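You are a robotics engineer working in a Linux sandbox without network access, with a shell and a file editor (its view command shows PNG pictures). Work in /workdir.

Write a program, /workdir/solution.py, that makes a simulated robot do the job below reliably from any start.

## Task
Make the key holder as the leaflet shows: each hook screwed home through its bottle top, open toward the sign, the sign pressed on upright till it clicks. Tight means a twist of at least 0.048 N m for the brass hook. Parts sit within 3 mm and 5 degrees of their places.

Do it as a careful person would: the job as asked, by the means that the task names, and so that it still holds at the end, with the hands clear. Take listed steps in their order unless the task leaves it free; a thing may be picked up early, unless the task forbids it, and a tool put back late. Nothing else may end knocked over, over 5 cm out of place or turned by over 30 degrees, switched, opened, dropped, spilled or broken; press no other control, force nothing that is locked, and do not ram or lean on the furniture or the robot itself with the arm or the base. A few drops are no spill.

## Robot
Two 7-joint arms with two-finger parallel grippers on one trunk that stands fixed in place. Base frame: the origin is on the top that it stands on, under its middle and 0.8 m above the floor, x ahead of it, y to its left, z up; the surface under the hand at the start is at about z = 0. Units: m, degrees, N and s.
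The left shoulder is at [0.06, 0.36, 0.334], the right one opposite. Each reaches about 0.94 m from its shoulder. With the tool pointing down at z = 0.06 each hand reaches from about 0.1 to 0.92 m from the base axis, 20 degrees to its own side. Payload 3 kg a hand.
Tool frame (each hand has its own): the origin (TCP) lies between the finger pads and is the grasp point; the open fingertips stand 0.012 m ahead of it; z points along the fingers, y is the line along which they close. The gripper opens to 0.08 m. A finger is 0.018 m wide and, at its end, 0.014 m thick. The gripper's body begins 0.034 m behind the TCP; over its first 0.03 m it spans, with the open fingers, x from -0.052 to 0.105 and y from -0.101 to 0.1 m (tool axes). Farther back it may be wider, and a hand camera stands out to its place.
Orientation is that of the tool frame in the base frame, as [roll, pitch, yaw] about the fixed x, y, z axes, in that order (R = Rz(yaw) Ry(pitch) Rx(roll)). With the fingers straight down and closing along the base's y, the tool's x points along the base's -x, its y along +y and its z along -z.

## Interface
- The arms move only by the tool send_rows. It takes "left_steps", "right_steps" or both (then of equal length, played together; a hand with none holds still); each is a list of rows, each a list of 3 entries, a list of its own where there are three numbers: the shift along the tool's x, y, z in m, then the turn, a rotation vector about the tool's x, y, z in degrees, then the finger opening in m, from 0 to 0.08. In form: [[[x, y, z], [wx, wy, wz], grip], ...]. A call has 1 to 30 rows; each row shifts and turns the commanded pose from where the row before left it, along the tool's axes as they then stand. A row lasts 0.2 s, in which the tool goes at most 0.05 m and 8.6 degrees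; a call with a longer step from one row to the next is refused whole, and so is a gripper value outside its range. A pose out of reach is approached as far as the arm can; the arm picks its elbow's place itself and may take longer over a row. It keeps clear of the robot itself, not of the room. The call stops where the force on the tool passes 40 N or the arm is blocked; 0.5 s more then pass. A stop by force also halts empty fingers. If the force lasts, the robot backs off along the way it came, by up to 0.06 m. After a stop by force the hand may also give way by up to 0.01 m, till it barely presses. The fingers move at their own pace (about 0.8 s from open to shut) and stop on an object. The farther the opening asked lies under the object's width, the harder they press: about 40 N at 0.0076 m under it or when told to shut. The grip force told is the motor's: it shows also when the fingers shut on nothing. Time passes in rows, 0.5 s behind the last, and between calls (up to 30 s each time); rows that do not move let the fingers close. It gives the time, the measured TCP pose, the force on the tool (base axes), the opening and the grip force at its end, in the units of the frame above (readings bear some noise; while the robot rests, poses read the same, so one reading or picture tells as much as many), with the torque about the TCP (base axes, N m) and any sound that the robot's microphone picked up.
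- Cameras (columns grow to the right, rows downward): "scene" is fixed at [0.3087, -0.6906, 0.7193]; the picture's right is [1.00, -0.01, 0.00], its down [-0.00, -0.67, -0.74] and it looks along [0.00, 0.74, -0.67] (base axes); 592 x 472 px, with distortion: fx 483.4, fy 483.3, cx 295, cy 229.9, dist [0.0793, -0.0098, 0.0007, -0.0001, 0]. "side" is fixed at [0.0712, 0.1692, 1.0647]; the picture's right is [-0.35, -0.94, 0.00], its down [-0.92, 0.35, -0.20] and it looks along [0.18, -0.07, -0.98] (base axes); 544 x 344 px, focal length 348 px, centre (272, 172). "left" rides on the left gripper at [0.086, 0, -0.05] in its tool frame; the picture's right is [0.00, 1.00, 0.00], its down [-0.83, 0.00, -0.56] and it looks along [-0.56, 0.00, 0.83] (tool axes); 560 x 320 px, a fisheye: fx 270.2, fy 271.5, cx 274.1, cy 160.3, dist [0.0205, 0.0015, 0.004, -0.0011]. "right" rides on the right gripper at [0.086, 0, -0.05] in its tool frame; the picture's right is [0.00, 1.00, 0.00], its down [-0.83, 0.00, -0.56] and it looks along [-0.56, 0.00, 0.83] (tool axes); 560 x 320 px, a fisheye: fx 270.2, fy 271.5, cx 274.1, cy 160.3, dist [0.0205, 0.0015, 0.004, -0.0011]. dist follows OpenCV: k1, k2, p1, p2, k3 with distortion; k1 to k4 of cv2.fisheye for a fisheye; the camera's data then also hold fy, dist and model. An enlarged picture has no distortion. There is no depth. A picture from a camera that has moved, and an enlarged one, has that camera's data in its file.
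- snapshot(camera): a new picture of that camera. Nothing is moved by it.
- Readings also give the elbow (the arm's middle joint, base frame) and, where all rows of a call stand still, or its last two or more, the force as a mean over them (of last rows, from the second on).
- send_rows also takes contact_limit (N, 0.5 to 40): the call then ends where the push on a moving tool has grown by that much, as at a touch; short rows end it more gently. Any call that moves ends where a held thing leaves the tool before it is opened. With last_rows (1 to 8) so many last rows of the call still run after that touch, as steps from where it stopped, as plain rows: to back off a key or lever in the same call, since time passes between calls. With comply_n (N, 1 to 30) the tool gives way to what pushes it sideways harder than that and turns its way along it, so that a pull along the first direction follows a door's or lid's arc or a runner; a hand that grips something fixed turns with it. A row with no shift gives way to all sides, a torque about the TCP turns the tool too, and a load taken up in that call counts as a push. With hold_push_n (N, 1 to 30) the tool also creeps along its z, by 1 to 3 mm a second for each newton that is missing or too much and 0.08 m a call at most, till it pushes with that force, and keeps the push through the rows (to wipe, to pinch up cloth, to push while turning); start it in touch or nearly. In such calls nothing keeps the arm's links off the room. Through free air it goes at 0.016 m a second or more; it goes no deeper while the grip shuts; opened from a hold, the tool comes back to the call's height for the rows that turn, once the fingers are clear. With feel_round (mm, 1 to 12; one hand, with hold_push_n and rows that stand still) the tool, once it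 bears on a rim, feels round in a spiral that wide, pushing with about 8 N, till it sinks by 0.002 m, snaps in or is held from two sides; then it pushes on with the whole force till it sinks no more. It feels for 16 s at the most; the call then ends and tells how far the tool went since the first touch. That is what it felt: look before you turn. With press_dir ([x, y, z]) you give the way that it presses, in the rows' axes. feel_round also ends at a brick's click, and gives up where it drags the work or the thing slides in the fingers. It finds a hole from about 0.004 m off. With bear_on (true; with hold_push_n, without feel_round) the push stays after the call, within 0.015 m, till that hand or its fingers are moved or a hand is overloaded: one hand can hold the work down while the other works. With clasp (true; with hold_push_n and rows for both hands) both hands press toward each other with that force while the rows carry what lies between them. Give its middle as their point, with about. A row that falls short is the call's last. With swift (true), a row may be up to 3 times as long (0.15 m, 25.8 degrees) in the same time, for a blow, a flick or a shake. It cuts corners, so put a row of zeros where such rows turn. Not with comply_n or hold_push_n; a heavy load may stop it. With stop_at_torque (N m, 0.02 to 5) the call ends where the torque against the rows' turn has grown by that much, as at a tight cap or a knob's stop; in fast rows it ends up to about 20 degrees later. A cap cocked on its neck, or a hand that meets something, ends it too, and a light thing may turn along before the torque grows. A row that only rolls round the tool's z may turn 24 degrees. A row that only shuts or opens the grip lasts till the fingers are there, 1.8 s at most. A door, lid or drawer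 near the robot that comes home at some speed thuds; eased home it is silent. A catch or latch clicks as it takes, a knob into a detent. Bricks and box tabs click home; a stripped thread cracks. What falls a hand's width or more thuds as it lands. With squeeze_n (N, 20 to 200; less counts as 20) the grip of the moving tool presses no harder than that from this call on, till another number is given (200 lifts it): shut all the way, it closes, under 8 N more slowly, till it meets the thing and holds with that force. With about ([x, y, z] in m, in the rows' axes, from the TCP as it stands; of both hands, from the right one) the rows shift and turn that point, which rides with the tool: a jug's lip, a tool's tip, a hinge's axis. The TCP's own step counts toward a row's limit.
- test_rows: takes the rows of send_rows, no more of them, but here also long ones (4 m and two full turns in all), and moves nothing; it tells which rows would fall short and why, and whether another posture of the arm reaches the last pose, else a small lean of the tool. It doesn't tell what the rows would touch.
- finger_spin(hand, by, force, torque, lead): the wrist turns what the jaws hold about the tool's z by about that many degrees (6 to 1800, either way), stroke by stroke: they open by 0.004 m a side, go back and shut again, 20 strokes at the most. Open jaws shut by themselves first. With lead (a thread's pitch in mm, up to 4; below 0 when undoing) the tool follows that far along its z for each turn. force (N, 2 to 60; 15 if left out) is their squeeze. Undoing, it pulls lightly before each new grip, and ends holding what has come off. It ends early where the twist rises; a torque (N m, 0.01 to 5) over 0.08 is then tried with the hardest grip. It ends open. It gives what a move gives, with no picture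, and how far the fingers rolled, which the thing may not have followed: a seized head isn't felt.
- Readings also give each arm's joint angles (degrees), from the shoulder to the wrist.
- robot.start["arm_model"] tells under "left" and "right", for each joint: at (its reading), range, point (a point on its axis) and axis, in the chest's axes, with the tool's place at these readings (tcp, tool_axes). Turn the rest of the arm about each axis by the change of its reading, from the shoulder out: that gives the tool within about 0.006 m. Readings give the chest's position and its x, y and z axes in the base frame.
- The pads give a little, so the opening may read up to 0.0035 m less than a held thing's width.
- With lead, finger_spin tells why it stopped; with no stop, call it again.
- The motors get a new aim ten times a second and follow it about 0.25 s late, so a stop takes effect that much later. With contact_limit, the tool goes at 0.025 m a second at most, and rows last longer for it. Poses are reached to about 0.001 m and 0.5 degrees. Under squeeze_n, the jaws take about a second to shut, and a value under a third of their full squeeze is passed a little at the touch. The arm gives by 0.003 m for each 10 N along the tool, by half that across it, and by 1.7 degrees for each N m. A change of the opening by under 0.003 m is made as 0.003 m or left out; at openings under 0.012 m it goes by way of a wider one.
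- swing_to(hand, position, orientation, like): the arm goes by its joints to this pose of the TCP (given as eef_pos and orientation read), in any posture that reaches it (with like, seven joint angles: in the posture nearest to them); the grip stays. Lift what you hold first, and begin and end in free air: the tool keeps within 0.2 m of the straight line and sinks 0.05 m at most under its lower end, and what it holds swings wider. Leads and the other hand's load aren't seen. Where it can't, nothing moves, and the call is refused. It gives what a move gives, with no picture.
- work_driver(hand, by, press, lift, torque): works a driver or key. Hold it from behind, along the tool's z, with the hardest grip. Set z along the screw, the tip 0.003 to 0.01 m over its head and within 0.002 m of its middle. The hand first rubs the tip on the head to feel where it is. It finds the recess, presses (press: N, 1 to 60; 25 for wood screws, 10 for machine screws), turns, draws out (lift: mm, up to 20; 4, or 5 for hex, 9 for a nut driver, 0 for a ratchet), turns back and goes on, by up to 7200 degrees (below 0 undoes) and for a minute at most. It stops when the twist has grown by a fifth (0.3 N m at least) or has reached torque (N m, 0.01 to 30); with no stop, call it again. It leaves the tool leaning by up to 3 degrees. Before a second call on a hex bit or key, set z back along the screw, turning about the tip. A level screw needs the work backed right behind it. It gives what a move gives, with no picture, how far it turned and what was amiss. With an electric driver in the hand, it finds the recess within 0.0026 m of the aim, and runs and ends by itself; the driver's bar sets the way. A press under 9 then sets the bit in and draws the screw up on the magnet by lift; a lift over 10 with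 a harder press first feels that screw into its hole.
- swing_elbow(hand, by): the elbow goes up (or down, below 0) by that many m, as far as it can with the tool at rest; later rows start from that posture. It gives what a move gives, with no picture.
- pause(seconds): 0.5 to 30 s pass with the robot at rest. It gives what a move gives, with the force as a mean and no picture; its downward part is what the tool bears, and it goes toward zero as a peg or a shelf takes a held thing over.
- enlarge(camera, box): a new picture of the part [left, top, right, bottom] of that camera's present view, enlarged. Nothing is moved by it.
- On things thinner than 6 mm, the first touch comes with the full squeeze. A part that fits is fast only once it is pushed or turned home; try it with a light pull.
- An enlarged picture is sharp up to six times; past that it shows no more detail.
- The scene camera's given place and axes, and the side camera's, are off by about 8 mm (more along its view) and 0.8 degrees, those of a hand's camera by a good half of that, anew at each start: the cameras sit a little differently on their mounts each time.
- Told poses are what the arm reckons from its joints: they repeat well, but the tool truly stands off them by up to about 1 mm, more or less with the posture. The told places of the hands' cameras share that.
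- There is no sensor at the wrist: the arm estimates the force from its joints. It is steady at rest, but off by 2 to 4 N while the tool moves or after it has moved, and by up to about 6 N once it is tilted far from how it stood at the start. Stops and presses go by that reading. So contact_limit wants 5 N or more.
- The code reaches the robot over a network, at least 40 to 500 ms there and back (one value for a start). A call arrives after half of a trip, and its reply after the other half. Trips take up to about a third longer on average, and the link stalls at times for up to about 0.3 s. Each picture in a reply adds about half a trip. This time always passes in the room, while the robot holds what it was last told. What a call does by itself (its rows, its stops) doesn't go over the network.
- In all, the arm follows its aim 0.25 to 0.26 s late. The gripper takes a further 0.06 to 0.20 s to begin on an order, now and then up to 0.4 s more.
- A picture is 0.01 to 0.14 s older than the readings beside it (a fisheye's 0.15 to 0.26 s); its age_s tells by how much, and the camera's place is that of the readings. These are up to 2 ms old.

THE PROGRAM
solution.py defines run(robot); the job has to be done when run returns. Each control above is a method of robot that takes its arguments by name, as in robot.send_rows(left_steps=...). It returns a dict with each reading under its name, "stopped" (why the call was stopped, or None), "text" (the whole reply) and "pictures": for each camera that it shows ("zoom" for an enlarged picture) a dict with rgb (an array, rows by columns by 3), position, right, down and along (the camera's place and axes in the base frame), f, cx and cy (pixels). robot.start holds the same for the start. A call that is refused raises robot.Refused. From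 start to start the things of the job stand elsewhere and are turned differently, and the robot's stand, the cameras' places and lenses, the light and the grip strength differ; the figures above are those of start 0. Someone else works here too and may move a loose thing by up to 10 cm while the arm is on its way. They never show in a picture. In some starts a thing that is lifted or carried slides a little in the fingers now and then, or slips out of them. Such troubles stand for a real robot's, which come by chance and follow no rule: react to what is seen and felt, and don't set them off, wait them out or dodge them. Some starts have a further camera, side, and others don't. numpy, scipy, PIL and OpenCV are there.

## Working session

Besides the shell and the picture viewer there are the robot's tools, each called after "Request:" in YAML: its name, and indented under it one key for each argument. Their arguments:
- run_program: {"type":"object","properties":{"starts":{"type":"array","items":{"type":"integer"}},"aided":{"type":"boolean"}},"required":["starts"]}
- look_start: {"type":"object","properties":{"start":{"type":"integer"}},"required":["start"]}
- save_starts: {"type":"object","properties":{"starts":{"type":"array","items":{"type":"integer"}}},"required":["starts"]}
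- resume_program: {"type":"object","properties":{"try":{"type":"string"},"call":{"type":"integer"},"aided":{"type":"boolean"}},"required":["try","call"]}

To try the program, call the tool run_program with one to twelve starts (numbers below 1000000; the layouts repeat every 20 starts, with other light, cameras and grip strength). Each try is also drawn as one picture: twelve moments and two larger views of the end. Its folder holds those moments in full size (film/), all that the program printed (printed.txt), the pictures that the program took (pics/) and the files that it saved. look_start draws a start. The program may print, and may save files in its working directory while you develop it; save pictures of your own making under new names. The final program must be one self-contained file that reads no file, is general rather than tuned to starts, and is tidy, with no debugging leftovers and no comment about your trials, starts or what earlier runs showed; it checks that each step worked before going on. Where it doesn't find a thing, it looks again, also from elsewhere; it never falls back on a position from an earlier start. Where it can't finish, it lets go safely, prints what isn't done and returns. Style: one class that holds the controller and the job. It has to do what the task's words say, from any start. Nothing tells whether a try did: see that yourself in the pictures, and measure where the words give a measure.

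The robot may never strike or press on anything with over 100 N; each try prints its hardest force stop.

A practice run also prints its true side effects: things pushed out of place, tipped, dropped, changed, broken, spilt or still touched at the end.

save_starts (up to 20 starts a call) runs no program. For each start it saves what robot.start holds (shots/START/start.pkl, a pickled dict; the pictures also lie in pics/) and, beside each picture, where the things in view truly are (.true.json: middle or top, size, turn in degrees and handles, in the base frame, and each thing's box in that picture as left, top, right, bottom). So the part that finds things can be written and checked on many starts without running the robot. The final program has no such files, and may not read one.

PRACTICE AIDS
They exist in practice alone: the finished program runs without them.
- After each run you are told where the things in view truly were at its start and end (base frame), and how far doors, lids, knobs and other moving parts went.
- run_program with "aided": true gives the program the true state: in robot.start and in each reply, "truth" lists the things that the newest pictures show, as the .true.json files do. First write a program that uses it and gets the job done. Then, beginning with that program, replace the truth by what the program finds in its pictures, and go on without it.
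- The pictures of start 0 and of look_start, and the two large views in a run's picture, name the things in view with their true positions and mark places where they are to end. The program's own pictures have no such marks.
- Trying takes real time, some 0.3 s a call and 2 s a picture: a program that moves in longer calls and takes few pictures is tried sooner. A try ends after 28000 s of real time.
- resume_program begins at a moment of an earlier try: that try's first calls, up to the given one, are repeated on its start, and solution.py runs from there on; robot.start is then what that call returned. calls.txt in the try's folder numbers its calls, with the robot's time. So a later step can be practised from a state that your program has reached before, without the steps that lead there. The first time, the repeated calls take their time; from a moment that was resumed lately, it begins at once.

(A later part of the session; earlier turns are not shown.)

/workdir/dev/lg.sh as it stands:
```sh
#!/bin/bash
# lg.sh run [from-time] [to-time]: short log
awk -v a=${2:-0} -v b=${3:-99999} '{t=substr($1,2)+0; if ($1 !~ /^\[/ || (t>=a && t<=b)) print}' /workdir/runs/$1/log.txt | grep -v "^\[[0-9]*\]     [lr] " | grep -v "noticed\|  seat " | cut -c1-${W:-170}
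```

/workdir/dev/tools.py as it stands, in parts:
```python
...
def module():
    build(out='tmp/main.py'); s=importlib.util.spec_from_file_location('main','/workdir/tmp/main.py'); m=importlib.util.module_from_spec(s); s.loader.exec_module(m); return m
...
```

```bash
cd /workdir && python3 -c "
import sys; sys.path.insert(0,'dev')
from tools import *; module()" && (python3 tmp/t2.py 0 1 2 3 4 5 6 7 8 9 & python3 tmp/t2.py 10 11 12 13 14 15 16 17 18 19; wait) | sort -n && python3 dev/tools.py "VERBOSE=0; HOOKS=list(TOPS)" && python3 -c "import ast;ast.parse(open('/workdir/solution.py').read())"
```

```text
0 red:157 c1.4 r t0 l0 D | ora:59 c2.3 l t30 l1 D | yel:37 c4.5 r t15 l15 R | gre:89 c0.6 r t0 l0 D | blu:146 c1.3 r t0 l0 D | sig:78 c0.9 l t0 l0 D 7.4
1 red:102 c1.4 r t0 l0 D | ora:54 c2.4 l t30 l1 D | yel:13 c1.6 l t0 l0 D | gre:33 c1.2 l t0 l0 D | blu:121 c0.8 r t0 l0 D | sig:85 c0.8 l t0 l0 D 10.7
2 red:197 c0.6 l t0 l0 D | ora:93 c1.5 l t30 l2 D | [4] | yel:24 c3.5 r t15 l15 D | gre:152 c1.5 r t0 l0 D | blu:22 c5.7 l t50 l81 R | sig:48 c1.9 r t0 l0 D 16.6
3 red:55 c4.3 r t16 l15 R | ora:148 c0.6 l t0 l0 D | yel:95 c0.6 l t0 l0 D | gre:135 c0.6 l t0 l0 D | blu:41 c4.2 r t15 l46 R | sig:36 c3.5 r t0 l0 R 6.7
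4 red:111 c0.6 r t0 l0 D | ora:169 c0.6 r t0 l0 D | yel:25 c0.7 l t0 l0 D | gre:52 c0.6 l t0 l0 D | blu:77 c0.9 l t0 l0 D | sig:63 c0.8 l t0 l0 D 6.8
5 red:165 c1.4 r t0 l0 D | ora:47 c1.2 r t0 l0 D | yel:114 c0.6 r t0 l0 D | gre:44 c4.2 r t9 l36 R | blu:33 c2.8 l t40 l7 D | sig:95 c0.9 l t0 l0 D 6.3
6 red:183 c0.6 r t0 l0 D | ora:156 c0.6 l t0 l0 D | yel:129 c0.6 r t0 l0 D | gre:50 c0.6 l t0 l0 D | blu:108 c2.9 r t0 l0 R | sig:66 c0.8 l t0 l0 D 6.1
7 red:19 c1.5 l t0 l0 D | ora:134 c0.6 r t0 l0 D | yel:70 c0.7 r t0 l0 D | gre:22 c3.6 l t40 l9 D | blu:165 c1.3 l t0 l0 D | sig:54 c3.3 l t0 l0 R 7.1
8 red:223 c0.6 r t0 l0 D | ora:26 c1.7 l t0 l0 D | yel:61 c1.0 r t0 l0 D | gre:156 c1.5 r t0 l0 D | blu:204 c1.5 l t0 l0 D | sig:34 c4.8 l t15 l15 R 9.6
9 red:57 c4.2 r t9 l36 R | ora:42 c0.6 l t0 l0 D | yel:203 c0.7 l t0 l0 D | gre:193 c1.2 l t0 l0 D | blu:144 c0.6 l t0 l0 D | sig:51 c1.4 r t0 l0 D 7.7
10 red:129 c0.6 r t0 l0 D | ora:24 c5.5 r t50 l79 R | yel:123 c0.6 r t0 l0 D | gre:38 c1.7 r t0 l0 D | blu:18 c5.3 l t0 l34 R | sig:75 c1.3 l t0 l0 D 7.8
11 red:189 c0.6 r t0 l0 D | ora:122 c0.6 l t0 l0 D | yel:54 c3.5 r t16 l9 D | [0] | gre:NONE | blu:188 c1.4 l t0 l0 D | [0] | sig:NONE 22.1
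12 red:55 c2.1 r t30 l1 D | [7] | ora:53 c6.2 l t49 l79 R | yel:108 c0.6 l t0 l0 D | gre:80 c0.6 l t0 l0 D | blu:81 c1.4 r t0 l0 D | sig:30 c5.2 l t7 l16 R 13.8
13 red:91 c0.6 r t0 l0 D | ora:49 c4.1 r t0 l29 R | yel:79 c2.1 l t40 l1 D | gre:14 c1.3 l t0 l0 D | blu:111 c1.3 r t0 l0 D | sig:58 c1.1 l t0 l0 D 8.7
14 red:81 c0.6 r t0 l0 D | ora:120 c0.6 r t0 l0 D | yel:76 c0.7 r t0 l0 D | gre:133 c0.6 r t0 l0 D | blu:73 c1.7 l t30 l1 D | sig:41 c1.8 r t0 l0 D 7.0
15 red:49 c0.6 r t0 l0 D | ora:71 c1.5 l t30 l3 D | yel:150 c0.6 r t0 l0 D | gre:38 c4.7 r t15 l15 R | blu:35 c3.9 r t17 l17 D | sig:48 c3.2 l t0 l0 R 7.2
16 red:44 c4.0 l t16 l11 R | ora:150 c0.6 r t0 l0 D | yel:60 c0.6 r t0 l0 D | [2] | gre:2 c9.3 l t40 l68 R | blu:118 c1.3 r t0 l0 D | sig:84 c0.9 l t0 l0 D 14.2
17 red:207 c0.6 r t0 l0 D | ora:178 c0.6 r t0 l0 D | yel:50 c0.6 l t0 l0 D | gre:56 c4.2 l t15 l48 R | blu:118 c2.8 r t0 l0 R | sig:27 c3.3 r t0 l0 R 9.0
18 red:22 c2.8 l t0 l0 R | ora:15 c5.3 r t15 l15 R | yel:67 c0.6 l t0 l0 D | gre:123 c1.0 r t0 l0 D | blu:29 c3.9 r t17 l17 D | sig:100 c1.0 r t0 l0 D 7.4
19 red:67 c3.4 l t40 l6 D | ora:63 c0.6 r t0 l0 D | yel:28 c1.6 r t0 l0 D | gre:17 c2.6 l t40 l4 D | blu:70 c2.6 l t16 l10 D | sig:90 c0.9 l t0 l0 D 10.1
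```

Request:
run_program:
  starts: [51,40,41,45,47,49,50,53,55,57,58,59]

```text
start 51: the program ran to its end; ended at 1161 s after 517 calls; force stops 0; side effects: none; picture: runs/024_start51/film.png
truly, at the start (base frame, m): drilled red top middle [0.308, 0.219, 0.015], turned -88.0 degrees; drilled orange top middle [0.397, 0.212, 0.015], turned -74.0 degrees; drilled yellow top middle [0.284, 0.319, 0.011], turned -94.0 degrees; drilled green top middle [0.462, 0.276, 0.015], turned -148.0 degrees; drilled blue top middle [0.339, 0.27, 0.015], turned -134.0 degrees; brass hook middle [0.425, 0.11, 0.061], turned -90.0 degrees; brass hook middle [0.425, 0.035, 0.061], turned -90.0 degrees; brass hook middle [0.425, -0.04, 0.061], turned -90.0 degrees; brass hook middle [0.425, -0.115, 0.061], turned -90.0 degrees; brass hook middle [0.425, -0.19, 0.061], turned -90.0 degrees; white sign middle [0.209, -0.084, 0.016], turned -89.0 degrees; key holder leaflet middle [0.651, 0.139, 0.133], turned -98.0 degrees; key holder board middle [0.33, -0.04, 0.017], turned -90.0 degrees; silver top board middle [0.36, 0.595, 0.024], turned -89.0 degrees
truly, at the end (base frame, m): drilled red top middle [0.275, 0.11, 0.029], turned -102.0 degrees; drilled orange top middle [0.274, 0.035, 0.029], turned -75.0 degrees; drilled yellow top middle [0.275, -0.04, 0.029], turned -169.0 degrees; drilled green top middle [0.274, -0.114, 0.029], turned 168.0 degrees; drilled blue top middle [0.274, -0.189, 0.029], turned 168.0 degrees; brass hook middle [0.274, 0.11, 0.063], turned -90.0 degrees; brass hook middle [0.274, 0.035, 0.063], turned -90.0 degrees; brass hook middle [0.274, -0.04, 0.063], turned -91.0 degrees; brass hook middle [0.274, -0.115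, 0.063], turned -90.0 degrees; brass hook middle [0.274, -0.19, 0.063], turned -90.0 degrees; white sign middle [0.328, -0.04, 0.034], turned -90.0 degrees; direction switch middle [0.483, -0.559, 0.16], slid to 0.0 (shut 0.0, open 0.008); bit holder middle [0.57, -0.601, 0.189], turned to 0.0 degrees (shut 0.0, open 360.0); cordless screwdriver middle [0.488, -0.557, 0.13], turned -28.0 degrees; silver top board middle [0.36, 0.595, 0.024], turned -89.0 degrees; battery pack middle [0.487, -0.557, 0.03], turned -28.0 degrees
truly, parts that move: direction switch slides from 0 (shut) to 8 (open) mm: 0 at the start, 0 to 0 on the way, 0 at the end; bit holder turns from 0 (shut) to 360 (open) degrees: 0 at the start, 0 to 0 on the way, 0 at the end
[157] TROUBLE RuntimeError('no hand can get at the green top')
[321] TROUBLE RuntimeError('the fingers met something at the sign')
The key holder is made.

start 40: the program ran to its end; ended at 1047 s after 480 calls; force stops 0; side effects: none; picture: runs/024_start40/film.png
truly, at the start (base frame, m): drilled red top middle [0.417, 0.331, 0.015], turned 70.0 degrees; drilled orange top middle [0.335, 0.367, 0.012], turned -54.0 degrees; drilled yellow top middle [0.199, 0.3, 0.015], turned -75.0 degrees; drilled green top middle [0.202, 0.217, 0.015], turned 52.0 degrees; drilled blue top middle [0.329, 0.286, 0.015], turned 120.0 degrees; brass hook middle [0.425, 0.16, 0.061], turned -90.0 degrees; brass hook middle [0.425, 0.085, 0.061], turned -90.0 degrees; brass hook middle [0.425, 0.01, 0.061], turned -90.0 degrees; brass hook middle [0.425, -0.065, 0.061], turned -90.0 degrees; brass hook middle [0.425, -0.14, 0.061], turned -90.0 degrees; white sign middle [0.27, -0.3, 0.016], turned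 -152.0 degrees; key holder leaflet middle [0.661, 0.158, 0.133], turned -78.0 degrees; key holder board middle [0.33, 0.01, 0.017], turned -90.0 degrees; teal plaque middle [0.295, 0.01, 0.022], turned -90.0 degrees; wooden hanger middle [0.668, 0.649, 0.006], turned -88.0 degrees; silver top board middle [0.36, 0.645, 0.024], turned -89.0 degrees
truly, at the end (base frame, m): drilled red top middle [0.274, 0.16, 0.029], turned 68.0 degrees; drilled orange top middle [0.274, 0.085, 0.029], turned -162.0 degrees; drilled yellow top middle [0.273, 0.01, 0.029], turned -90.0 degrees; drilled green top middle [0.272, -0.065, 0.029], turned 36.0 degrees; drilled blue top middle [0.272, -0.14, 0.029], turned 105.0 degrees; brass hook middle [0.274, 0.16, 0.063], turned -91.0 degrees; brass hook middle [0.274, 0.085, 0.063], turned -90.0 degrees; brass hook middle [0.273, 0.01, 0.063], turned -91.0 degrees; brass hook middle [0.272, -0.065, 0.063], turned -91.0 degrees; brass hook middle [0.272, -0.14, 0.063], turned -90.0 degrees; white sign middle [0.327, 0.01, 0.034], turned -90.0 degrees; bit holder middle [0.57, -0.551, 0.189], turned to 0.0 degrees (shut 0.0, open 360.0); direction switch middle [0.483, -0.509, 0.16], slid to 0.0 (shut 0.0, open 0.008); cordless screwdriver middle [0.488, -0.507, 0.13], turned -28.0 degrees; silver top board middle [0.36, 0.645, 0.024], turned -89.0 degrees; battery pack middle [0.487, -0.507, 0.03], turned -28.0 degrees
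truly, parts that move: screwdriver trigger slides from 0 (shut) to 8 (open) mm: -0 at the start, -0 to -0 on the way, -0 at the end; bit holder turns from 0 (shut) to 360 (open) degrees: 0 at the start, 0 to 0 on the way, 0 at the end; direction switch slides from 0 (shut) to 8 (open) mm: 0 at the start, 0 to 0 on the way, 0 at the end
The key holder is made.

start 41: the program ran to its end; ended at 1153 s after 458 calls; force stops 0; side effects: none; picture: runs/024_start41/film.png
truly, at the start (base frame, m): drilled red top middle [0.279, 0.387, 0.015], turned 156.0 degrees; drilled orange top middle [0.384, 0.416, 0.012], turned -129.0 degrees; drilled yellow top middle [0.469, 0.394, 0.015], turned -92.0 degrees; drilled green top middle [0.422, 0.319, 0.015], turned 160.0 degrees; drilled blue top middle [0.189, 0.126, 0.015], turned -178.0 degrees; brass hook middle [0.425, 0.21, 0.061], turned -90.0 degrees; brass hook middle [0.425, 0.135, 0.061], turned -90.0 degrees; brass hook middle [0.425, 0.06, 0.061], turned -90.0 degrees; brass hook middle [0.425, -0.015, 0.061], turned -90.0 degrees; brass hook middle [0.425, -0.09, 0.061], turned -90.0 degrees; white sign middle [0.372, -0.236, 0.016], turned -81.0 degrees; key holder leaflet middle [0.655, 0.186, 0.133], turned -82.0 degrees; orange spray button middle [0.77, -0.42, 0.19], slid to -0.0 (shut 0.0, open 0.003); silver top board middle [0.36, 0.695, 0.024], turned -88.0 degrees; wooden hanger middle [0.668, 0.699, 0.006], turned -88.0 degrees; orange spray paint can middle [0.77, -0.42, 0.09], turned -90.0 degrees
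truly, at the end (base frame, m): drilled red top middle [0.272, 0.208, 0.029], turned 156.0 degrees; drilled orange top middle [0.272, 0.133, 0.029], turned 162.0 degrees; drilled yellow top middle [0.272, 0.058, 0.029], turned -75.0 degrees; drilled green top middle [0.272, -0.017, 0.029], turned 101.0 degrees; drilled blue top middle [0.272, -0.092, 0.029], turned 152.0 degrees; brass hook middle [0.272, 0.208, 0.063], turned -90.0 degrees; brass hook middle [0.272, 0.133, 0.063], turned -90.0 degrees; brass hook middle [0.272, 0.058, 0.063], turned -90.0 degrees; brass hook middle [0.272, -0.017, 0.063], turned -90.0 degrees; brass hook middle [0.272, -0.092, 0.063], turned -90.0 degrees; white sign middle [0.326, 0.058, 0.034], turned -90.0 degrees; bit holder middle [0.57, -0.501, 0.189], turned to 0.0 degrees (shut 0.0, open 360.0); direction switch middle [0.483, -0.459, 0.16], slid to 0.0 (shut 0.0, open 0.008); cordless screwdriver middle [0.488, -0.457, 0.13], turned -28.0 degrees; screwdriver trigger middle [0.498, -0.462, 0.14], slid to -0.0 (shut 0.0, open 0.008); sponge middle [0.475, -0.65, 0.016]
truly, parts that move: orange spray button slides from 0 (shut) to 3 (open) mm: -0 at the start, -0 to -0 on the way, -0 at the end; direction switch slides from 0 (shut) to 8 (open) mm: 0 at the start, 0 to 0 on the way, 0 at the end; screwdriver trigger slides from 0 (shut) to 8 (open) mm: -0 at the start, -0 to -0 on the way, -0 at the end; bit holder turns from 0 (shut) to 360 (open) degrees: 0 at the start, 0 to 0 on the way, 0 at the end
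[156] TROUBLE RuntimeError('the yellow top left the fingers')
The key holder is made.

start 45: the program ran to its end; ended at 1011 s after 461 calls; force stops 0; side effects: none; picture: runs/024_start45/film.png
truly, at the start (base frame, m): drilled red top middle [0.393, 0.346, 0.015], turned -170.0 degrees; drilled orange top middle [0.213, 0.315, 0.015], turned -127.0 degrees; drilled yellow top middle [0.254, 0.247, 0.015], turned -104.0 degrees; drilled green top middle [0.18, 0.108, 0.013], turned 39.0 degrees; drilled blue top middle [0.28, 0.365, 0.013], turned 168.0 degrees; brass hook middle [0.425, 0.16, 0.061], turned -90.0 degrees; brass hook middle [0.425, 0.085, 0.061], turned -90.0 degrees; brass hook middle [0.425, 0.01, 0.061], turned -90.0 degrees; brass hook middle [0.425, -0.065, 0.061], turned -90.0 degrees; brass hook middle [0.425, -0.14, 0.061], turned -90.0 degrees; white sign middle [0.359, -0.29, 0.016], turned -79.0 degrees; key holder leaflet middle [0.688, 0.127, 0.133], turned -90.0 degrees; key holder board middle [0.33, 0.01, 0.017], turned -90.0 degrees; wooden hanger middle [0.668, 0.649, 0.006], turned -88.0 degrees; silver top board middle [0.36, 0.645, 0.024], turned -89.0 degrees; teal plaque middle [0.295, 0.01, 0.022], turned -90.0 degrees
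truly, at the end (base frame, m): drilled red top middle [0.274, 0.159, 0.029], turned -159.0 degrees; drilled orange top middle [0.273, 0.084, 0.029], turned -141.0 degrees; drilled yellow top middle [0.273, 0.009, 0.029], turned -118.0 degrees; drilled green top middle [0.273, -0.066, 0.029], turned 2.0 degrees; drilled blue top middle [0.273, -0.142, 0.029], turned 64.0 degrees; brass hook middle [0.274, 0.159, 0.063], turned -90.0 degrees; brass hook middle [0.273, 0.084, 0.063], turned -90.0 degrees; brass hook middle [0.273, 0.009, 0.063], turned -90.0 degrees; brass hook middle [0.273, -0.066, 0.063], turned -90.0 degrees; brass hook middle [0.273, -0.141, 0.063], turned -90.0 degrees; white sign middle [0.327, 0.009, 0.034], turned -90.0 degrees; bit holder middle [0.57, -0.551, 0.189], turned to 0.0 degrees (shut 0.0, open 360.0); direction switch middle [0.483, -0.509, 0.16], slid to 0.0 (shut 0.0, open 0.008); cordless screwdriver middle [0.488, -0.507, 0.13], turned -28.0 degrees; silver top board middle [0.36, 0.645, 0.024], turned -89.0 degrees; battery pack middle [0.487, -0.507, 0.03], turned -28.0 degrees
truly, parts that move: orange spray button slides from 0 (shut) to 3 (open) mm: -0 at the start, -0 to -0 on the way, -0 at the end; bit holder turns from 0 (shut) to 360 (open) degrees: 0 at the start, 0 to 0 on the way, 0 at the end; screwdriver trigger slides from 0 (shut) to 8 (open) mm: -0 at the start, -0 to -0 on the way, -0 at the end; direction switch slides from 0 (shut) to 8 (open) mm: 0 at the start, 0 to 0 on the way, 0 at the end
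The key holder is made.

start 47: the program ran to its end; ended at 1231 s after 512 calls; force stops 0; side effects: none; picture: runs/024_start47/film.png
truly, at the start (base frame, m): drilled red top middle [0.445, 0.331, 0.015], turned -14.0 degrees; drilled orange top middle [0.291, 0.257, 0.015], turned 12.0 degrees; drilled yellow top middle [0.229, 0.307, 0.015], turned -85.0 degrees; drilled green top middle [0.268, 0.366, 0.012], turned -137.0 degrees; drilled blue top middle [0.365, 0.347, 0.015], turned -79.0 degrees; brass hook middle [0.425, 0.16, 0.061], turned -90.0 degrees; brass hook middle [0.425, 0.085, 0.061], turned -90.0 degrees; brass hook middle [0.425, 0.01, 0.061], turned -90.0 degrees; brass hook middle [0.425, -0.065, 0.061], turned -90.0 degrees; brass hook middle [0.425, -0.14, 0.061], turned -90.0 degrees; white sign middle [0.33, -0.32, 0.016], turned 66.0 degrees; key holder leaflet middle [0.688, 0.108, 0.133], turned -101.0 degrees; wooden batten middle [0.355, 0.53, 0.01], turned -89.0 degrees; silver top board middle [0.36, 0.645, 0.024], turned -89.0 degrees; key holder board middle [0.33, 0.01, 0.017], turned -90.0 degrees; wooden hanger middle [0.668, 0.649, 0.006], turned -88.0 degrees
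truly, at the end (base frame, m): drilled red top middle [0.274, 0.159, 0.029], turned -53.0 degrees; drilled orange top middle [0.274, 0.084, 0.029], turned -6.0 degrees; drilled yellow top middle [0.274, 0.009, 0.029], turned -98.0 degrees; drilled green top middle [0.273, -0.066, 0.029], turned 123.0 degrees; drilled blue top middle [0.272, -0.141, 0.029], turned -139.0 degrees; brass hook middle [0.274, 0.159, 0.063], turned -90.0 degrees; brass hook middle [0.274, 0.084, 0.063], turned -90.0 degrees; brass hook middle [0.273, 0.009, 0.063], turned -91.0 degrees; brass hook middle [0.273, -0.066, 0.063], turned -90.0 degrees; brass hook middle [0.273, -0.141, 0.063], turned -90.0 degrees; white sign middle [0.327, 0.009, 0.034], turned -90.0 degrees; bit holder middle [0.57, -0.551, 0.189], turned to 0.0 degrees (shut 0.0, open 360.0); direction switch middle [0.483, -0.509, 0.16], slid to 0.0 (shut 0.0, open 0.008); cordless screwdriver middle [0.488, -0.507, 0.13], turned -28.0 degrees; silver top board middle [0.36, 0.645, 0.024], turned -89.0 degrees; battery pack middle [0.487, -0.507, 0.03], turned -28.0 degrees
truly, parts that move: bit holder turns from 0 (shut) to 360 (open) degrees: 0 at the start, 0 to 0 on the way, 0 at the end; direction switch slides from 0 (shut) to 8 (open) mm: 0 at the start, 0 to 0 on the way, 0 at the end
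The key holder is made.

start 49: the program ran to its end; ended at 1013 s after 472 calls; force stops 0; side effects: none; picture: runs/024_start49/film.png
truly, at the start (base frame, m): drilled red top middle [0.181, 0.079, 0.013], turned 89.0 degrees; drilled orange top middle [0.428, 0.184, 0.015], turned -92.0 degrees; drilled yellow top middle [0.353, 0.182, 0.015], turned -164.0 degrees; drilled green top middle [0.296, 0.151, 0.015], turned -7.0 degrees; drilled blue top middle [0.438, 0.251, 0.015], turned 107.0 degrees; brass hook middle [0.425, 0.06, 0.061], turned -90.0 degrees; brass hook middle [0.425, -0.015, 0.061], turned -90.0 degrees; brass hook middle [0.425, -0.09, 0.061], turned -90.0 degrees; brass hook middle [0.425, -0.165, 0.061], turned -90.0 degrees; brass hook middle [0.425, -0.24, 0.061], turned -90.0 degrees; white sign middle [0.374, -0.39, 0.016], turned -100.0 degrees; key holder leaflet middle [0.643, -0.014, 0.133], turned -102.0 degrees; orange spray button middle [0.77, -0.57, 0.19], slid to -0.0 (shut 0.0, open 0.003); cordless screwdriver middle [0.488, -0.607, 0.13], turned -28.0 degrees; key holder board middle [0.33, -0.09, 0.017], turned -90.0 degrees; orange spray paint can middle [0.77, -0.57, 0.09], turned -90.0 degrees
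truly, at the end (base frame, m): drilled red top middle [0.275, 0.06, 0.029], turned 77.0 degrees; drilled orange top middle [0.275, -0.015, 0.029], turned -93.0 degrees; drilled yellow top middle [0.275, -0.09, 0.029], turned -180.0 degrees; drilled green top middle [0.275, -0.165, 0.029], turned -36.0 degrees; drilled blue top middle [0.275, -0.24, 0.029], turned 44.0 degrees; brass hook middle [0.274, 0.06, 0.063], turned -90.0 degrees; brass hook middle [0.274, -0.015, 0.063], turned -89.0 degrees; brass hook middle [0.274, -0.09, 0.063], turned -90.0 degrees; brass hook middle [0.274, -0.165, 0.063], turned -90.0 degrees; brass hook middle [0.274, -0.24, 0.063], turned -90.0 degrees; white sign middle [0.328, -0.09, 0.034], turned -90.0 degrees; cordless screwdriver middle [0.488, -0.607, 0.13], turned -28.0 degrees; bit holder middle [0.57, -0.651, 0.189], turned to 0.0 degrees (shut 0.0, open 360.0); battery pack middle [0.487, -0.607, 0.03], turned -28.0 degrees; silver top board middle [0.36, 0.545, 0.024], turned -88.0 degrees; orange spray button middle [0.77, -0.57, 0.19], slid to -0.0 (shut 0.0, open 0.003)
truly, parts that move: orange spray button slides from 0 (shut) to 3 (open) mm: -0 at the start, -0 to -0 on the way, -0 at the end; screwdriver trigger slides from 0 (shut) to 8 (open) mm: -0 at the start, -0 to -0 on the way, -0 at the end; direction switch slides from 0 (shut) to 8 (open) mm: 0 at the start, 0 to 0 on the way, 0 at the end; bit holder turns from 0 (shut) to 360 (open) degrees: 0 at the start, 0 to 0 on the way, 0 at the end
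The key holder is made.

start 50: the program ran to its end; ended at 1057 s after 502 calls; force stops 0; side effects: none; picture: runs/024_start50/film.png
truly, at the start (base frame, m): drilled red top middle [0.341, 0.252, 0.015], turned -13.0 degrees; drilled orange top middle [0.178, 0.269, 0.012], turned -21.0 degrees; drilled yellow top middle [0.291, 0.347, 0.015], turned 123.0 degrees; drilled green top middle [0.207, 0.326, 0.015], turned 36.0 degrees; drilled blue top middle [0.48, 0.346, 0.013], turned -145.0 degrees; brass hook middle [0.425, 0.16, 0.061], turned -90.0 degrees; brass hook middle [0.425, 0.085, 0.061], turned -90.0 degrees; brass hook middle [0.425, 0.01, 0.061], turned -90.0 degrees; brass hook middle [0.425, -0.065, 0.061], turned -90.0 degrees; brass hook middle [0.425, -0.14, 0.061], turned -90.0 degrees; white sign middle [0.257, -0.33, 0.016], turned 22.0 degrees; key holder leaflet middle [0.691, 0.184, 0.133], turned -80.0 degrees; silver top board middle [0.36, 0.645, 0.024], turned -88.0 degrees; orange spray button middle [0.77, -0.47, 0.19], slid to -0.0 (shut 0.0, open 0.003); key holder board middle [0.33, 0.01, 0.017], turned -90.0 degrees
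truly, at the end (base frame, m): drilled red top middle [0.275, 0.159, 0.029], turned -13.0 degrees; drilled orange top middle [0.274, 0.084, 0.029], turned 87.0 degrees; drilled yellow top middle [0.274, 0.009, 0.029], turned 108.0 degrees; drilled green top middle [0.273, -0.066, 0.029], turned 3.0 degrees; drilled blue top middle [0.273, -0.141, 0.029], turned 152.0 degrees; brass hook middle [0.274, 0.159, 0.063], turned -90.0 degrees; brass hook middle [0.274, 0.084, 0.063], turned -90.0 degrees; brass hook middle [0.274, 0.009, 0.063], turned -90.0 degrees; brass hook middle [0.273, -0.066, 0.063], turned -90.0 degrees; brass hook middle [0.273, -0.141, 0.063], turned -90.0 degrees; white sign middle [0.327, 0.009, 0.034], turned -90.0 degrees; bit holder middle [0.57, -0.551, 0.189], turned to 0.0 degrees (shut 0.0, open 360.0); direction switch middle [0.483, -0.509, 0.16], slid to 0.0 (shut 0.0, open 0.008); cordless screwdriver middle [0.488, -0.507, 0.13], turned -28.0 degrees; screwdriver trigger middle [0.498, -0.512, 0.14], slid to -0.0 (shut 0.0, open 0.008); silver top board middle [0.36, 0.645, 0.024], turned -88.0 degrees
truly, parts that move: orange spray button slides from 0 (shut) to 3 (open) mm: -0 at the start, -0 to -0 on the way, -0 at the end; bit holder turns from 0 (shut) to 360 (open) degrees: 0 at the start, 0 to 0 on the way, 0 at the end; screwdriver trigger slides from 0 (shut) to 8 (open) mm: -0 at the start, -0 to -0 on the way, -0 at the end; direction switch slides from 0 (shut) to 8 (open) mm: 0 at the start, 0 to 0 on the way, 0 at the end
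The key holder is made.

start 53: the program ran to its end; ended at 1078 s after 465 calls; force stops 0; side effects: none; picture: runs/024_start53/film.png
truly, at the start (base frame, m): drilled red top middle [0.357, 0.252, 0.015], turned 108.0 degrees; drilled orange top middle [0.178, 0.084, 0.012], turned -140.0 degrees; drilled yellow top middle [0.403, 0.364, 0.014], turned -172.0 degrees; drilled green top middle [0.413, 0.221, 0.015], turned 169.0 degrees; drilled blue top middle [0.255, 0.318, 0.015], turned 41.0 degrees; brass hook middle [0.425, 0.16, 0.061], turned -90.0 degrees; brass hook middle [0.425, 0.085, 0.061], turned -90.0 degrees; brass hook middle [0.425, 0.01, 0.061], turned -90.0 degrees; brass hook middle [0.425, -0.065, 0.061], turned -90.0 degrees; brass hook middle [0.425, -0.14, 0.061], turned -90.0 degrees; white sign middle [0.383, -0.29, 0.016], turned -90.0 degrees; key holder leaflet middle [0.671, 0.141, 0.133], turned -84.0 degrees; orange spray button middle [0.77, -0.47, 0.19], slid to -0.0 (shut 0.0, open 0.003); key holder board middle [0.33, 0.01, 0.017], turned -90.0 degrees; orange spray paint can middle [0.77, -0.47, 0.09], turned -90.0 degrees
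truly, at the end (base frame, m): drilled red top middle [0.272, 0.158, 0.029], turned 108.0 degrees; drilled orange top middle [0.272, 0.083, 0.029], turned -160.0 degrees; drilled yellow top middle [0.272, 0.009, 0.029], turned 100.0 degrees; drilled green top middle [0.272, -0.067, 0.029], turned 125.0 degrees; drilled blue top middle [0.271, -0.141, 0.029], turned 11.0 degrees; brass hook middle [0.272, 0.158, 0.063], turned -90.0 degrees; brass hook middle [0.272, 0.083, 0.063], turned -90.0 degrees; brass hook middle [0.272, 0.008, 0.063], turned -90.0 degrees; brass hook middle [0.272, -0.067, 0.063], turned -90.0 degrees; brass hook middle [0.272, -0.142, 0.063], turned -90.0 degrees; white sign middle [0.326, 0.008, 0.034], turned -90.0 degrees; direction switch middle [0.483, -0.509, 0.16], slid to 0.0 (shut 0.0, open 0.008); bit holder middle [0.57, -0.551, 0.189], turned to 0.0 degrees (shut 0.0, open 360.0); cordless screwdriver middle [0.488, -0.507, 0.13], turned -28.0 degrees; silver top board middle [0.36, 0.645, 0.024], turned -88.0 degrees; battery pack middle [0.487, -0.507, 0.03], turned -28.0 degrees
truly, parts that move: orange spray button slides from 0 (shut) to 3 (open) mm: -0 at the start, -0 to -0 on the way, -0 at the end; direction switch slides from 0 (shut) to 8 (open) mm: 0 at the start, 0 to 0 on the way, 0 at the end; bit holder turns from 0 (shut) to 360 (open) degrees: 0 at the start, 0 to 0 on the way, 0 at the end
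The key holder is made.

start 55: the program ran to its end; ended at 1163 s after 500 calls; force stops 0; side effects: none; picture: runs/024_start55/film.png
truly, at the start (base frame, m): drilled red top middle [0.428, 0.294, 0.015], turned 165.0 degrees; drilled orange top middle [0.414, 0.365, 0.013], turned -7.0 degrees; drilled yellow top middle [0.379, 0.27, 0.015], turned -105.0 degrees; drilled green top middle [0.196, 0.304, 0.015], turned -136.0 degrees; drilled blue top middle [0.18, 0.202, 0.013], turned 73.0 degrees; brass hook middle [0.425, 0.16, 0.061], turned -90.0 degrees; brass hook middle [0.425, 0.085, 0.061], turned -90.0 degrees; brass hook middle [0.425, 0.01, 0.061], turned -90.0 degrees; brass hook middle [0.425, -0.065, 0.061], turned -90.0 degrees; brass hook middle [0.425, -0.14, 0.061], turned -90.0 degrees; white sign middle [0.278, -0.307, 0.016], turned 65.0 degrees; key holder leaflet middle [0.709, 0.097, 0.133], turned -95.0 degrees; orange spray button middle [0.77, -0.47, 0.19], slid to -0.0 (shut 0.0, open 0.003); key holder board middle [0.33, 0.01, 0.017], turned -90.0 degrees; teal plaque middle [0.295, 0.01, 0.022], turned -90.0 degrees; orange spray paint can middle [0.77, -0.47, 0.09], turned -90.0 degrees
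truly, at the end (base frame, m): drilled red top middle [0.274, 0.16, 0.029], turned 168.0 degrees; drilled orange top middle [0.274, 0.085, 0.029], turned -73.0 degrees; drilled yellow top middle [0.273, 0.01, 0.029], turned -149.0 degrees; drilled green top middle [0.273, -0.064, 0.029], turned -149.0 degrees; drilled blue top middle [0.272, -0.139, 0.029], turned 102.0 degrees; brass hook middle [0.274, 0.161, 0.063], turned -90.0 degrees; brass hook middle [0.274, 0.086, 0.063], turned -90.0 degrees; brass hook middle [0.273, 0.011, 0.063], turned -90.0 degrees; brass hook middle [0.273, -0.064, 0.063], turned -90.0 degrees; brass hook middle [0.273, -0.139, 0.063], turned -90.0 degrees; white sign middle [0.327, 0.011, 0.034], turned -90.0 degrees; bit holder middle [0.57, -0.551, 0.189], turned to 0.0 degrees (shut 0.0, open 360.0); direction switch middle [0.483, -0.509, 0.16], slid to 0.0 (shut 0.0, open 0.008); cordless screwdriver middle [0.488, -0.507, 0.13], turned -28.0 degrees; screwdriver trigger middle [0.498, -0.512, 0.14], slid to -0.0 (shut 0.0, open 0.008); silver top board middle [0.36, 0.645, 0.024], turned -89.0 degrees
truly, parts that move: orange spray button slides from 0 (shut) to 3 (open) mm: -0 at the start, -0 to -0 on the way, -0 at the end; direction switch slides from 0 (shut) to 8 (open) mm: 0 at the start, 0 to 0 on the way, 0 at the end; screwdriver trigger slides from 0 (shut) to 8 (open) mm: -0 at the start, -0 to -0 on the way, -0 at the end; bit holder turns from 0 (shut) to 360 (open) degrees: 0 at the start, 0 to 0 on the way, 0 at the end
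The key holder is made.

start 57: the program ran to its end; ended at 1130 s after 502 calls; force stops 0; side effects: none; picture: runs/024_start57/film.png
truly, at the start (base frame, m): drilled red top middle [0.331, 0.234, 0.015], turned -12.0 degrees; drilled orange top middle [0.266, 0.174, 0.015], turned 178.0 degrees; drilled yellow top middle [0.201, -0.02, 0.015], turned -109.0 degrees; drilled green top middle [0.18, 0.041, 0.013], turned -106.0 degrees; drilled blue top middle [0.188, 0.21, 0.015], turned 165.0 degrees; brass hook middle [0.425, 0.06, 0.061], turned -90.0 degrees; brass hook middle [0.425, -0.015, 0.061], turned -90.0 degrees; brass hook middle [0.425, -0.09, 0.061], turned -90.0 degrees; brass hook middle [0.425, -0.165, 0.061], turned -90.0 degrees; brass hook middle [0.425, -0.24, 0.061], turned -90.0 degrees; white sign middle [0.41, -0.348, 0.016], turned -112.0 degrees; key holder leaflet middle [0.71, -0.001, 0.133], turned -96.0 degrees; key holder board middle [0.33, -0.09, 0.017], turned -90.0 degrees; teal plaque middle [0.295, -0.09, 0.022], turned -90.0 degrees; cordless screwdriver middle [0.488, -0.607, 0.13], turned -28.0 degrees; direction switch middle [0.483, -0.609, 0.16], slid to 0.0 (shut 0.0, open 0.008)
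truly, at the end (base frame, m): drilled red top middle [0.274, 0.061, 0.029], turned -15.0 degrees; drilled orange top middle [0.274, -0.014, 0.029], turned 162.0 degrees; drilled yellow top middle [0.274, -0.089, 0.029], turned -124.0 degrees; drilled green top middle [0.272, -0.164, 0.029], turned -152.0 degrees; drilled blue top middle [0.271, -0.239, 0.029], turned 124.0 degrees; brass hook middle [0.274, 0.06, 0.063], turned -91.0 degrees; brass hook middle [0.274, -0.015, 0.063], turned -90.0 degrees; brass hook middle [0.273, -0.09, 0.063], turned -90.0 degrees; brass hook middle [0.273, -0.165, 0.063], turned -90.0 degrees; brass hook middle [0.272, -0.24, 0.063], turned -90.0 degrees; white sign middle [0.327, -0.09, 0.034], turned -90.0 degrees; cordless screwdriver middle [0.488, -0.607, 0.13], turned -28.0 degrees; bit holder middle [0.57, -0.651, 0.189], turned to 0.0 degrees (shut 0.0, open 360.0); battery pack middle [0.487, -0.607, 0.03], turned -28.0 degrees; silver top board middle [0.36, 0.545, 0.024], turned -89.0 degrees; orange spray button middle [0.77, -0.57, 0.19], slid to -0.0 (shut 0.0, open 0.003)
truly, parts that move: direction switch slides from 0 (shut) to 8 (open) mm: 0 at the start, 0 to 0 on the way, 0 at the end; screwdriver trigger slides from 0 (shut) to 8 (open) mm: -0 at the start, -0 to -0 on the way, -0 at the end; bit holder turns from 0 (shut) to 360 (open) degrees: 0 at the start, 0 to 0 on the way, 0 at the end; orange spray button slides from 0 (shut) to 3 (open) mm: -0 at the start, -0 to -0 on the way, -0 at the end
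The key holder is made.

start 58: the program ran to its end; ended at 1175 s after 513 calls; force stops 0; side effects: none; picture: runs/024_start58/film.png
truly, at the start (base frame, m): drilled red top middle [0.445, 0.391, 0.015], turned -171.0 degrees; drilled orange top middle [0.193, 0.386, 0.015], turned -62.0 degrees; drilled yellow top middle [0.413, 0.315, 0.015], turned -90.0 degrees; drilled green top middle [0.332, 0.356, 0.015], turned 98.0 degrees; drilled blue top middle [0.18, 0.194, 0.013], turned 151.0 degrees; brass hook middle [0.425, 0.21, 0.061], turned -90.0 degrees; brass hook middle [0.425, 0.135, 0.061], turned -90.0 degrees; brass hook middle [0.425, 0.06, 0.061], turned -90.0 degrees; brass hook middle [0.425, -0.015, 0.061], turned -90.0 degrees; brass hook middle [0.425, -0.09, 0.061], turned -90.0 degrees; white sign middle [0.323, -0.186, 0.016], turned 165.0 degrees; key holder leaflet middle [0.71, 0.142, 0.133], turned -71.0 degrees; orange spray button middle [0.77, -0.42, 0.19], slid to -0.0 (shut 0.0, open 0.003); silver top board middle [0.36, 0.695, 0.024], turned -88.0 degrees; key holder board middle [0.33, 0.06, 0.017], turned -90.0 degrees; wooden hanger middle [0.668, 0.699, 0.006], turned -88.0 degrees
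truly, at the end (base frame, m): drilled red top middle [0.273, 0.209, 0.029], turned 120.0 degrees; drilled orange top middle [0.273, 0.133, 0.029], turned -83.0 degrees; drilled yellow top middle [0.273, 0.058, 0.029], turned -96.0 degrees; drilled green top middle [0.272, -0.016, 0.029], turned 83.0 degrees; drilled blue top middle [0.272, -0.091, 0.029], turned 129.0 degrees; brass hook middle [0.273, 0.209, 0.063], turned -90.0 degrees; brass hook middle [0.273, 0.134, 0.063], turned -90.0 degrees; brass hook middle [0.272, 0.059, 0.063], turned -90.0 degrees; brass hook middle [0.272, -0.016, 0.063], turned -90.0 degrees; brass hook middle [0.272, -0.091, 0.063], turned -90.0 degrees; white sign middle [0.326, 0.059, 0.034], turned -90.0 degrees; bit holder middle [0.57, -0.501, 0.189], turned to 0.0 degrees (shut 0.0, open 360.0); direction switch middle [0.483, -0.459, 0.16], slid to 0.0 (shut 0.0, open 0.008); cordless screwdriver middle [0.488, -0.457, 0.13], turned -28.0 degrees; screwdriver trigger middle [0.498, -0.462, 0.14], slid to -0.0 (shut 0.0, open 0.008); sponge middle [0.475, -0.65, 0.016]
truly, parts that move: orange spray button slides from 0 (shut) to 3 (open) mm: -0 at the start, -0 to -0 on the way, -0 at the end; direction switch slides from 0 (shut) to 8 (open) mm: 0 at the start, 0 to 0 on the way, 0 at the end; screwdriver trigger slides from 0 (shut) to 8 (open) mm: -0 at the start, -0 to -0 on the way, -0 at the end; bit holder turns from 0 (shut) to 360 (open) degrees: 0 at the start, 0 to 0 on the way, 0 at the end
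The key holder is made.

start 59: the program ran to its end; ended at 1017 s after 475 calls; force stops 0; side effects: none; picture: runs/024_start59/film.png
truly, at the start (base frame, m): drilled red top middle [0.41, 0.415, 0.013], turned -41.0 degrees; drilled orange top middle [0.199, 0.183, 0.015], turned 46.0 degrees; drilled yellow top middle [0.201, 0.298, 0.015], turned -39.0 degrees; drilled green top middle [0.26, 0.415, 0.013], turned 8.0 degrees; drilled blue top middle [0.357, 0.418, 0.012], turned 87.0 degrees; brass hook middle [0.425, 0.21, 0.061], turned -90.0 degrees; brass hook middle [0.425, 0.135, 0.061], turned -90.0 degrees; brass hook middle [0.425, 0.06, 0.061], turned -90.0 degrees; brass hook middle [0.425, -0.015, 0.061], turned -90.0 degrees; brass hook middle [0.425, -0.09, 0.061], turned -90.0 degrees; white sign middle [0.253, -0.192, 0.016], turned 149.0 degrees; key holder leaflet middle [0.694, 0.189, 0.133], turned -88.0 degrees; key holder board middle [0.33, 0.06, 0.017], turned -90.0 degrees; teal plaque middle [0.295, 0.06, 0.022], turned -90.0 degrees; silver top board middle [0.36, 0.695, 0.024], turned -89.0 degrees
truly, at the end (base frame, m): drilled red top middle [0.272, 0.208, 0.029], turned -45.0 degrees; drilled orange top middle [0.272, 0.133, 0.029], turned 31.0 degrees; drilled yellow top middle [0.272, 0.059, 0.029], turned -83.0 degrees; drilled green top middle [0.272, -0.017, 0.029], turned -92.0 degrees; drilled blue top middle [0.272, -0.092, 0.029], turned -19.0 degrees; brass hook middle [0.272, 0.208, 0.063], turned -90.0 degrees; brass hook middle [0.272, 0.133, 0.063], turned -90.0 degrees; brass hook middle [0.272, 0.058, 0.063], turned -90.0 degrees; brass hook middle [0.272, -0.017, 0.063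], turned -90.0 degrees; brass hook middle [0.272, -0.092, 0.063], turned -90.0 degrees; white sign middle [0.326, 0.058, 0.034], turned -90.0 degrees; bit holder middle [0.57, -0.501, 0.189], turned to 0.0 degrees (shut 0.0, open 360.0); direction switch middle [0.483, -0.459, 0.16], slid to 0.0 (shut 0.0, open 0.008); cordless screwdriver middle [0.488, -0.457, 0.13], turned -28.0 degrees; screwdriver trigger middle [0.498, -0.462, 0.14], slid to -0.0 (shut 0.0, open 0.008); sponge middle [0.475, -0.65, 0.016]
truly, parts that move: screwdriver trigger slides from 0 (shut) to 8 (open) mm: -0 at the start, -0 to -0 on the way, -0 at the end; direction switch slides from 0 (shut) to 8 (open) mm: 0 at the start, 0 to 0 on the way, 0 at the end; bit holder turns from 0 (shut) to 360 (open) degrees: 0 at the start, 0 to 0 on the way, 0 at the end
The key holder is made.
```

```bash
cd /workdir; awk '{t=substr($1,2)+0; if (t>=125 && t<=215) print}' runs/024_start41/log.txt | cut -c1-230; echo ------; W=200 dev/lg.sh 024_start51 140 400; grep -n "" runs/024_start41/calls.txt | sed -n 78,100p | cut -c1-200
```

```text
[128]     l 9 C at [273.7 135.4  39.3] off [0.3 0.1 0.3] F [2.5, 0.7, 5.6] w 0.0289 Tz 0.14 hd -165.0 
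[132]  #14 top orange  [274.7 133.9  28.7] tilt 0.4 share 1.00 
[132] == -> True
[132] == seat_top yellow call 68
[139]  #16 top yellow  [469.  393.9  15. ] tilt 0.5 share 1.00 
[149]     l 7 C at [469.2 393.5  26.6] off [ 0.1 -0.5  0.3] F [0.1, 0.0, 2.4] w 0.0374 Tz -0.08 hd -150.1 
[152]  picked yellow left tilt 0 lean 0 heading -150 w 0.0289
[156]     l 15  at [273.1  58.6  80.4] off [-0.1 -0.5  1.5] F [1.7, -0.3, 1.8] w 0.0059 Tz 0.01 hd 150.0 STOP 15 (left hand): the held thing left the tool; the commanded pose is now the measured one
[156] TROUBLE RuntimeError('the yellow top left the fingers')
[156] == -> False
[156] == seat_top yellow call 81
[156]  search yellow
[160]   noticed yellow [269.   42.6  33.3] tilt 0.0
[168]  #19 top yellow  [268.9  43.7  32.4] tilt 0.3 share 0.99 
[179]     l 7 C at [269.4  43.7  43.3] off [ 0.4 -0.  -0.4] F [2.1, 0.8, 3.1] w 0.0378 Tz -0.02 hd 165.0 
[181]  picked yellow left tilt 0 lean 1 heading 165 w 0.0289
[183]  #20 top yellow held [274.6  59.2  67. ] tilt 1.2 share 0.98 slid [ 1.1 -0.4 -0.2]
[183]   seat [ 0.3 -0.2  0. ] share 0.96
[190]     l 9 C at [273.2  59.5  39.4] off [-0.2 -0.1 -0. ] F [2.4, -0.4, 3.2] w 0.0289 Tz 0.06 hd 165.0 
[193]  #23 top yellow  [272.5  59.   28.7] tilt 0.3 share 0.98 
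[193] == -> True
[193] == seat_top green call 104
[200]  #25 top green  [422.5 319.   14. ] tilt 0.3 share 1.00 
[210]     l 7 C at [422.5 319.5  24.6] off [-0.   0.5 -0.7] F [1.3, -0.7, 2.4] w 0.0378 Tz -0.07 hd -150.0 
[213]  picked green left tilt 0 lean 0 heading -150 w 0.0293
------
[142]  #20 top yellow held [273.7 -41.6  66.2] tilt 0.2 share 1.00 slid [1.  0.3 0.1]
[151]  #23 top yellow  [273.8 -40.7  29.2] tilt 0.5 share 0.89 
[151] == -> True
[151] == seat_top green call 97
[151]   refused 0 of 0 [] FAILED
[157]  #25 top green  [462.4 274.9  15.5] tilt 2.7 share 0.99 
[157]   refused 0 of 0 [] FAILED
[157]   refused 0 of 0 [] FAILED
[157]  slide free green
[157]   refused 0 of 0 [] FAILED
[157] TROUBLE RuntimeError('no hand can get at the green top')
[157] == -> False
[157] == seat_top green call 101
[157]   refused 0 of 0 [] FAILED
[172]  #27 top green  [462.3 275.1  15.4] tilt 1.5 share 0.95 
[172]   refused 0 of 0 [] FAILED
[172]   refused 0 of 0 [] FAILED
[172]  slide free green
[207]  #29 top green  [448.9 278.9  15. ] tilt 0.9 share 1.00 
[220]  #31 top green  [449.9 278.8  14.6] tilt 0.2 share 0.97 
[231]  picked green left tilt 0 lean 0 heading 135 w 0.0288
[236]  #32 top green held [ 271.8 -115.9   61.6] tilt 0.3 share 0.98 slid [ 0.2 -0.  -3.9]
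[244]  #35 top green  [ 273.9 -115.6   29.1] tilt 0.1 share 0.95 
[244] == -> True
[244] == seat_top blue call 138
[250]  #37 top blue  [340.  269.1  14.4] tilt 0.1 share 0.97 
[262]  picked blue left tilt 0 lean 1 heading 135 w 0.0292
[266]  #38 top blue held [ 275.2 -190.6   64.3] tilt 0.5 share 0.96 slid [0.7 0.7 0.2]
[274]  #41 top blue  [ 273.5 -191.5   29.1] tilt 0.1 share 0.95 
[274] == -> True
[274] == mount_sign sign call 159
[274]   refused 0 of 0 [] FAILED
[278]  #43 sign  [209.2 -85.   15.6] tilt 0.5 yaw -89.0 share 0.97
[278]   refused 0 of 0 [] FAILED
[278]   refused 0 of 0 [] FAILED
[278]  slide free sign
[308]  #45 sign  [ 198.7 -123.9   15.8] tilt 0.3 yaw -89.0 share 0.97
[312]  #47 sign  [ 198.8 -124.1   15.9] tilt 0.7 yaw -89.1 share 0.96
[321] TROUBLE RuntimeError('the fingers met something at the sign')
[321] == -> False
[321] == mount_sign sign call 183
[321]   refused 0 of 0 [] FAILED
[324]  #49 sign  [ 198.9 -123.9   16.1] tilt 0.5 yaw -89.0 share 0.96
[324]   refused 0 of 0 [] FAILED
[324]   refused 0 of 0 [] FAILED
[324]  slide free sign
[350]  #51 sign  [ 189.9 -135.9   15.8] tilt 1.3 yaw -89.2 share 0.96
[353]  #53 sign  [ 190.2 -136.1   15.6] tilt 0.9 yaw -89.2 share 0.95
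[363]  picked sign left tilt 1 lean 0 heading 91 w 0.0292
[365]  #54 sign held [282.4 -40.6  83.9] tilt 1.1 yaw -89.9 share 0.90
[365]  #55 pegs (([ 1. , -0.7,  0.3]), (-89.82))
[375]  #57 sign  [327.2 -41.8  34.9] tilt 0.8 yaw -90.0 share 0.93
[398] == -> True
[398] == fix_hook red hook call 234
[400]  #58 hook  (([0. , 0.3, 0.4]), ([ 0.1, -0.6,  0.3]), 'tip', ([426.3, 109.7,  11.3]), 'yaw 0.1') share 0.91 None
78:78 150.7 s send_rows
79:79 151.9 s send_rows
80:80 152.6 s test_rows
81:81 156.5 s send_rows
82:82 159.6 s send_rows
83:83 160.0 s snapshot
84:84 165.2 s test_rows
85:85 168.4 s send_rows
86:86 168.7 s snapshot
87:87 169.6 s enlarge
88:88 172.0 s test_rows
89:89 173.6 s send_rows
90:90 175.2 s send_rows
91:91 176.5 s send_rows
92:92 178.8 s send_rows
93:93 180.1 s send_rows
94:94 181.3 s send_rows
95:95 181.9 s test_rows
96:96 183.4 s send_rows
97:97 183.7 s enlarge
98:98 185.8 s send_rows
99:99 187.0 s send_rows
100:100 189.7 s send_rows
```

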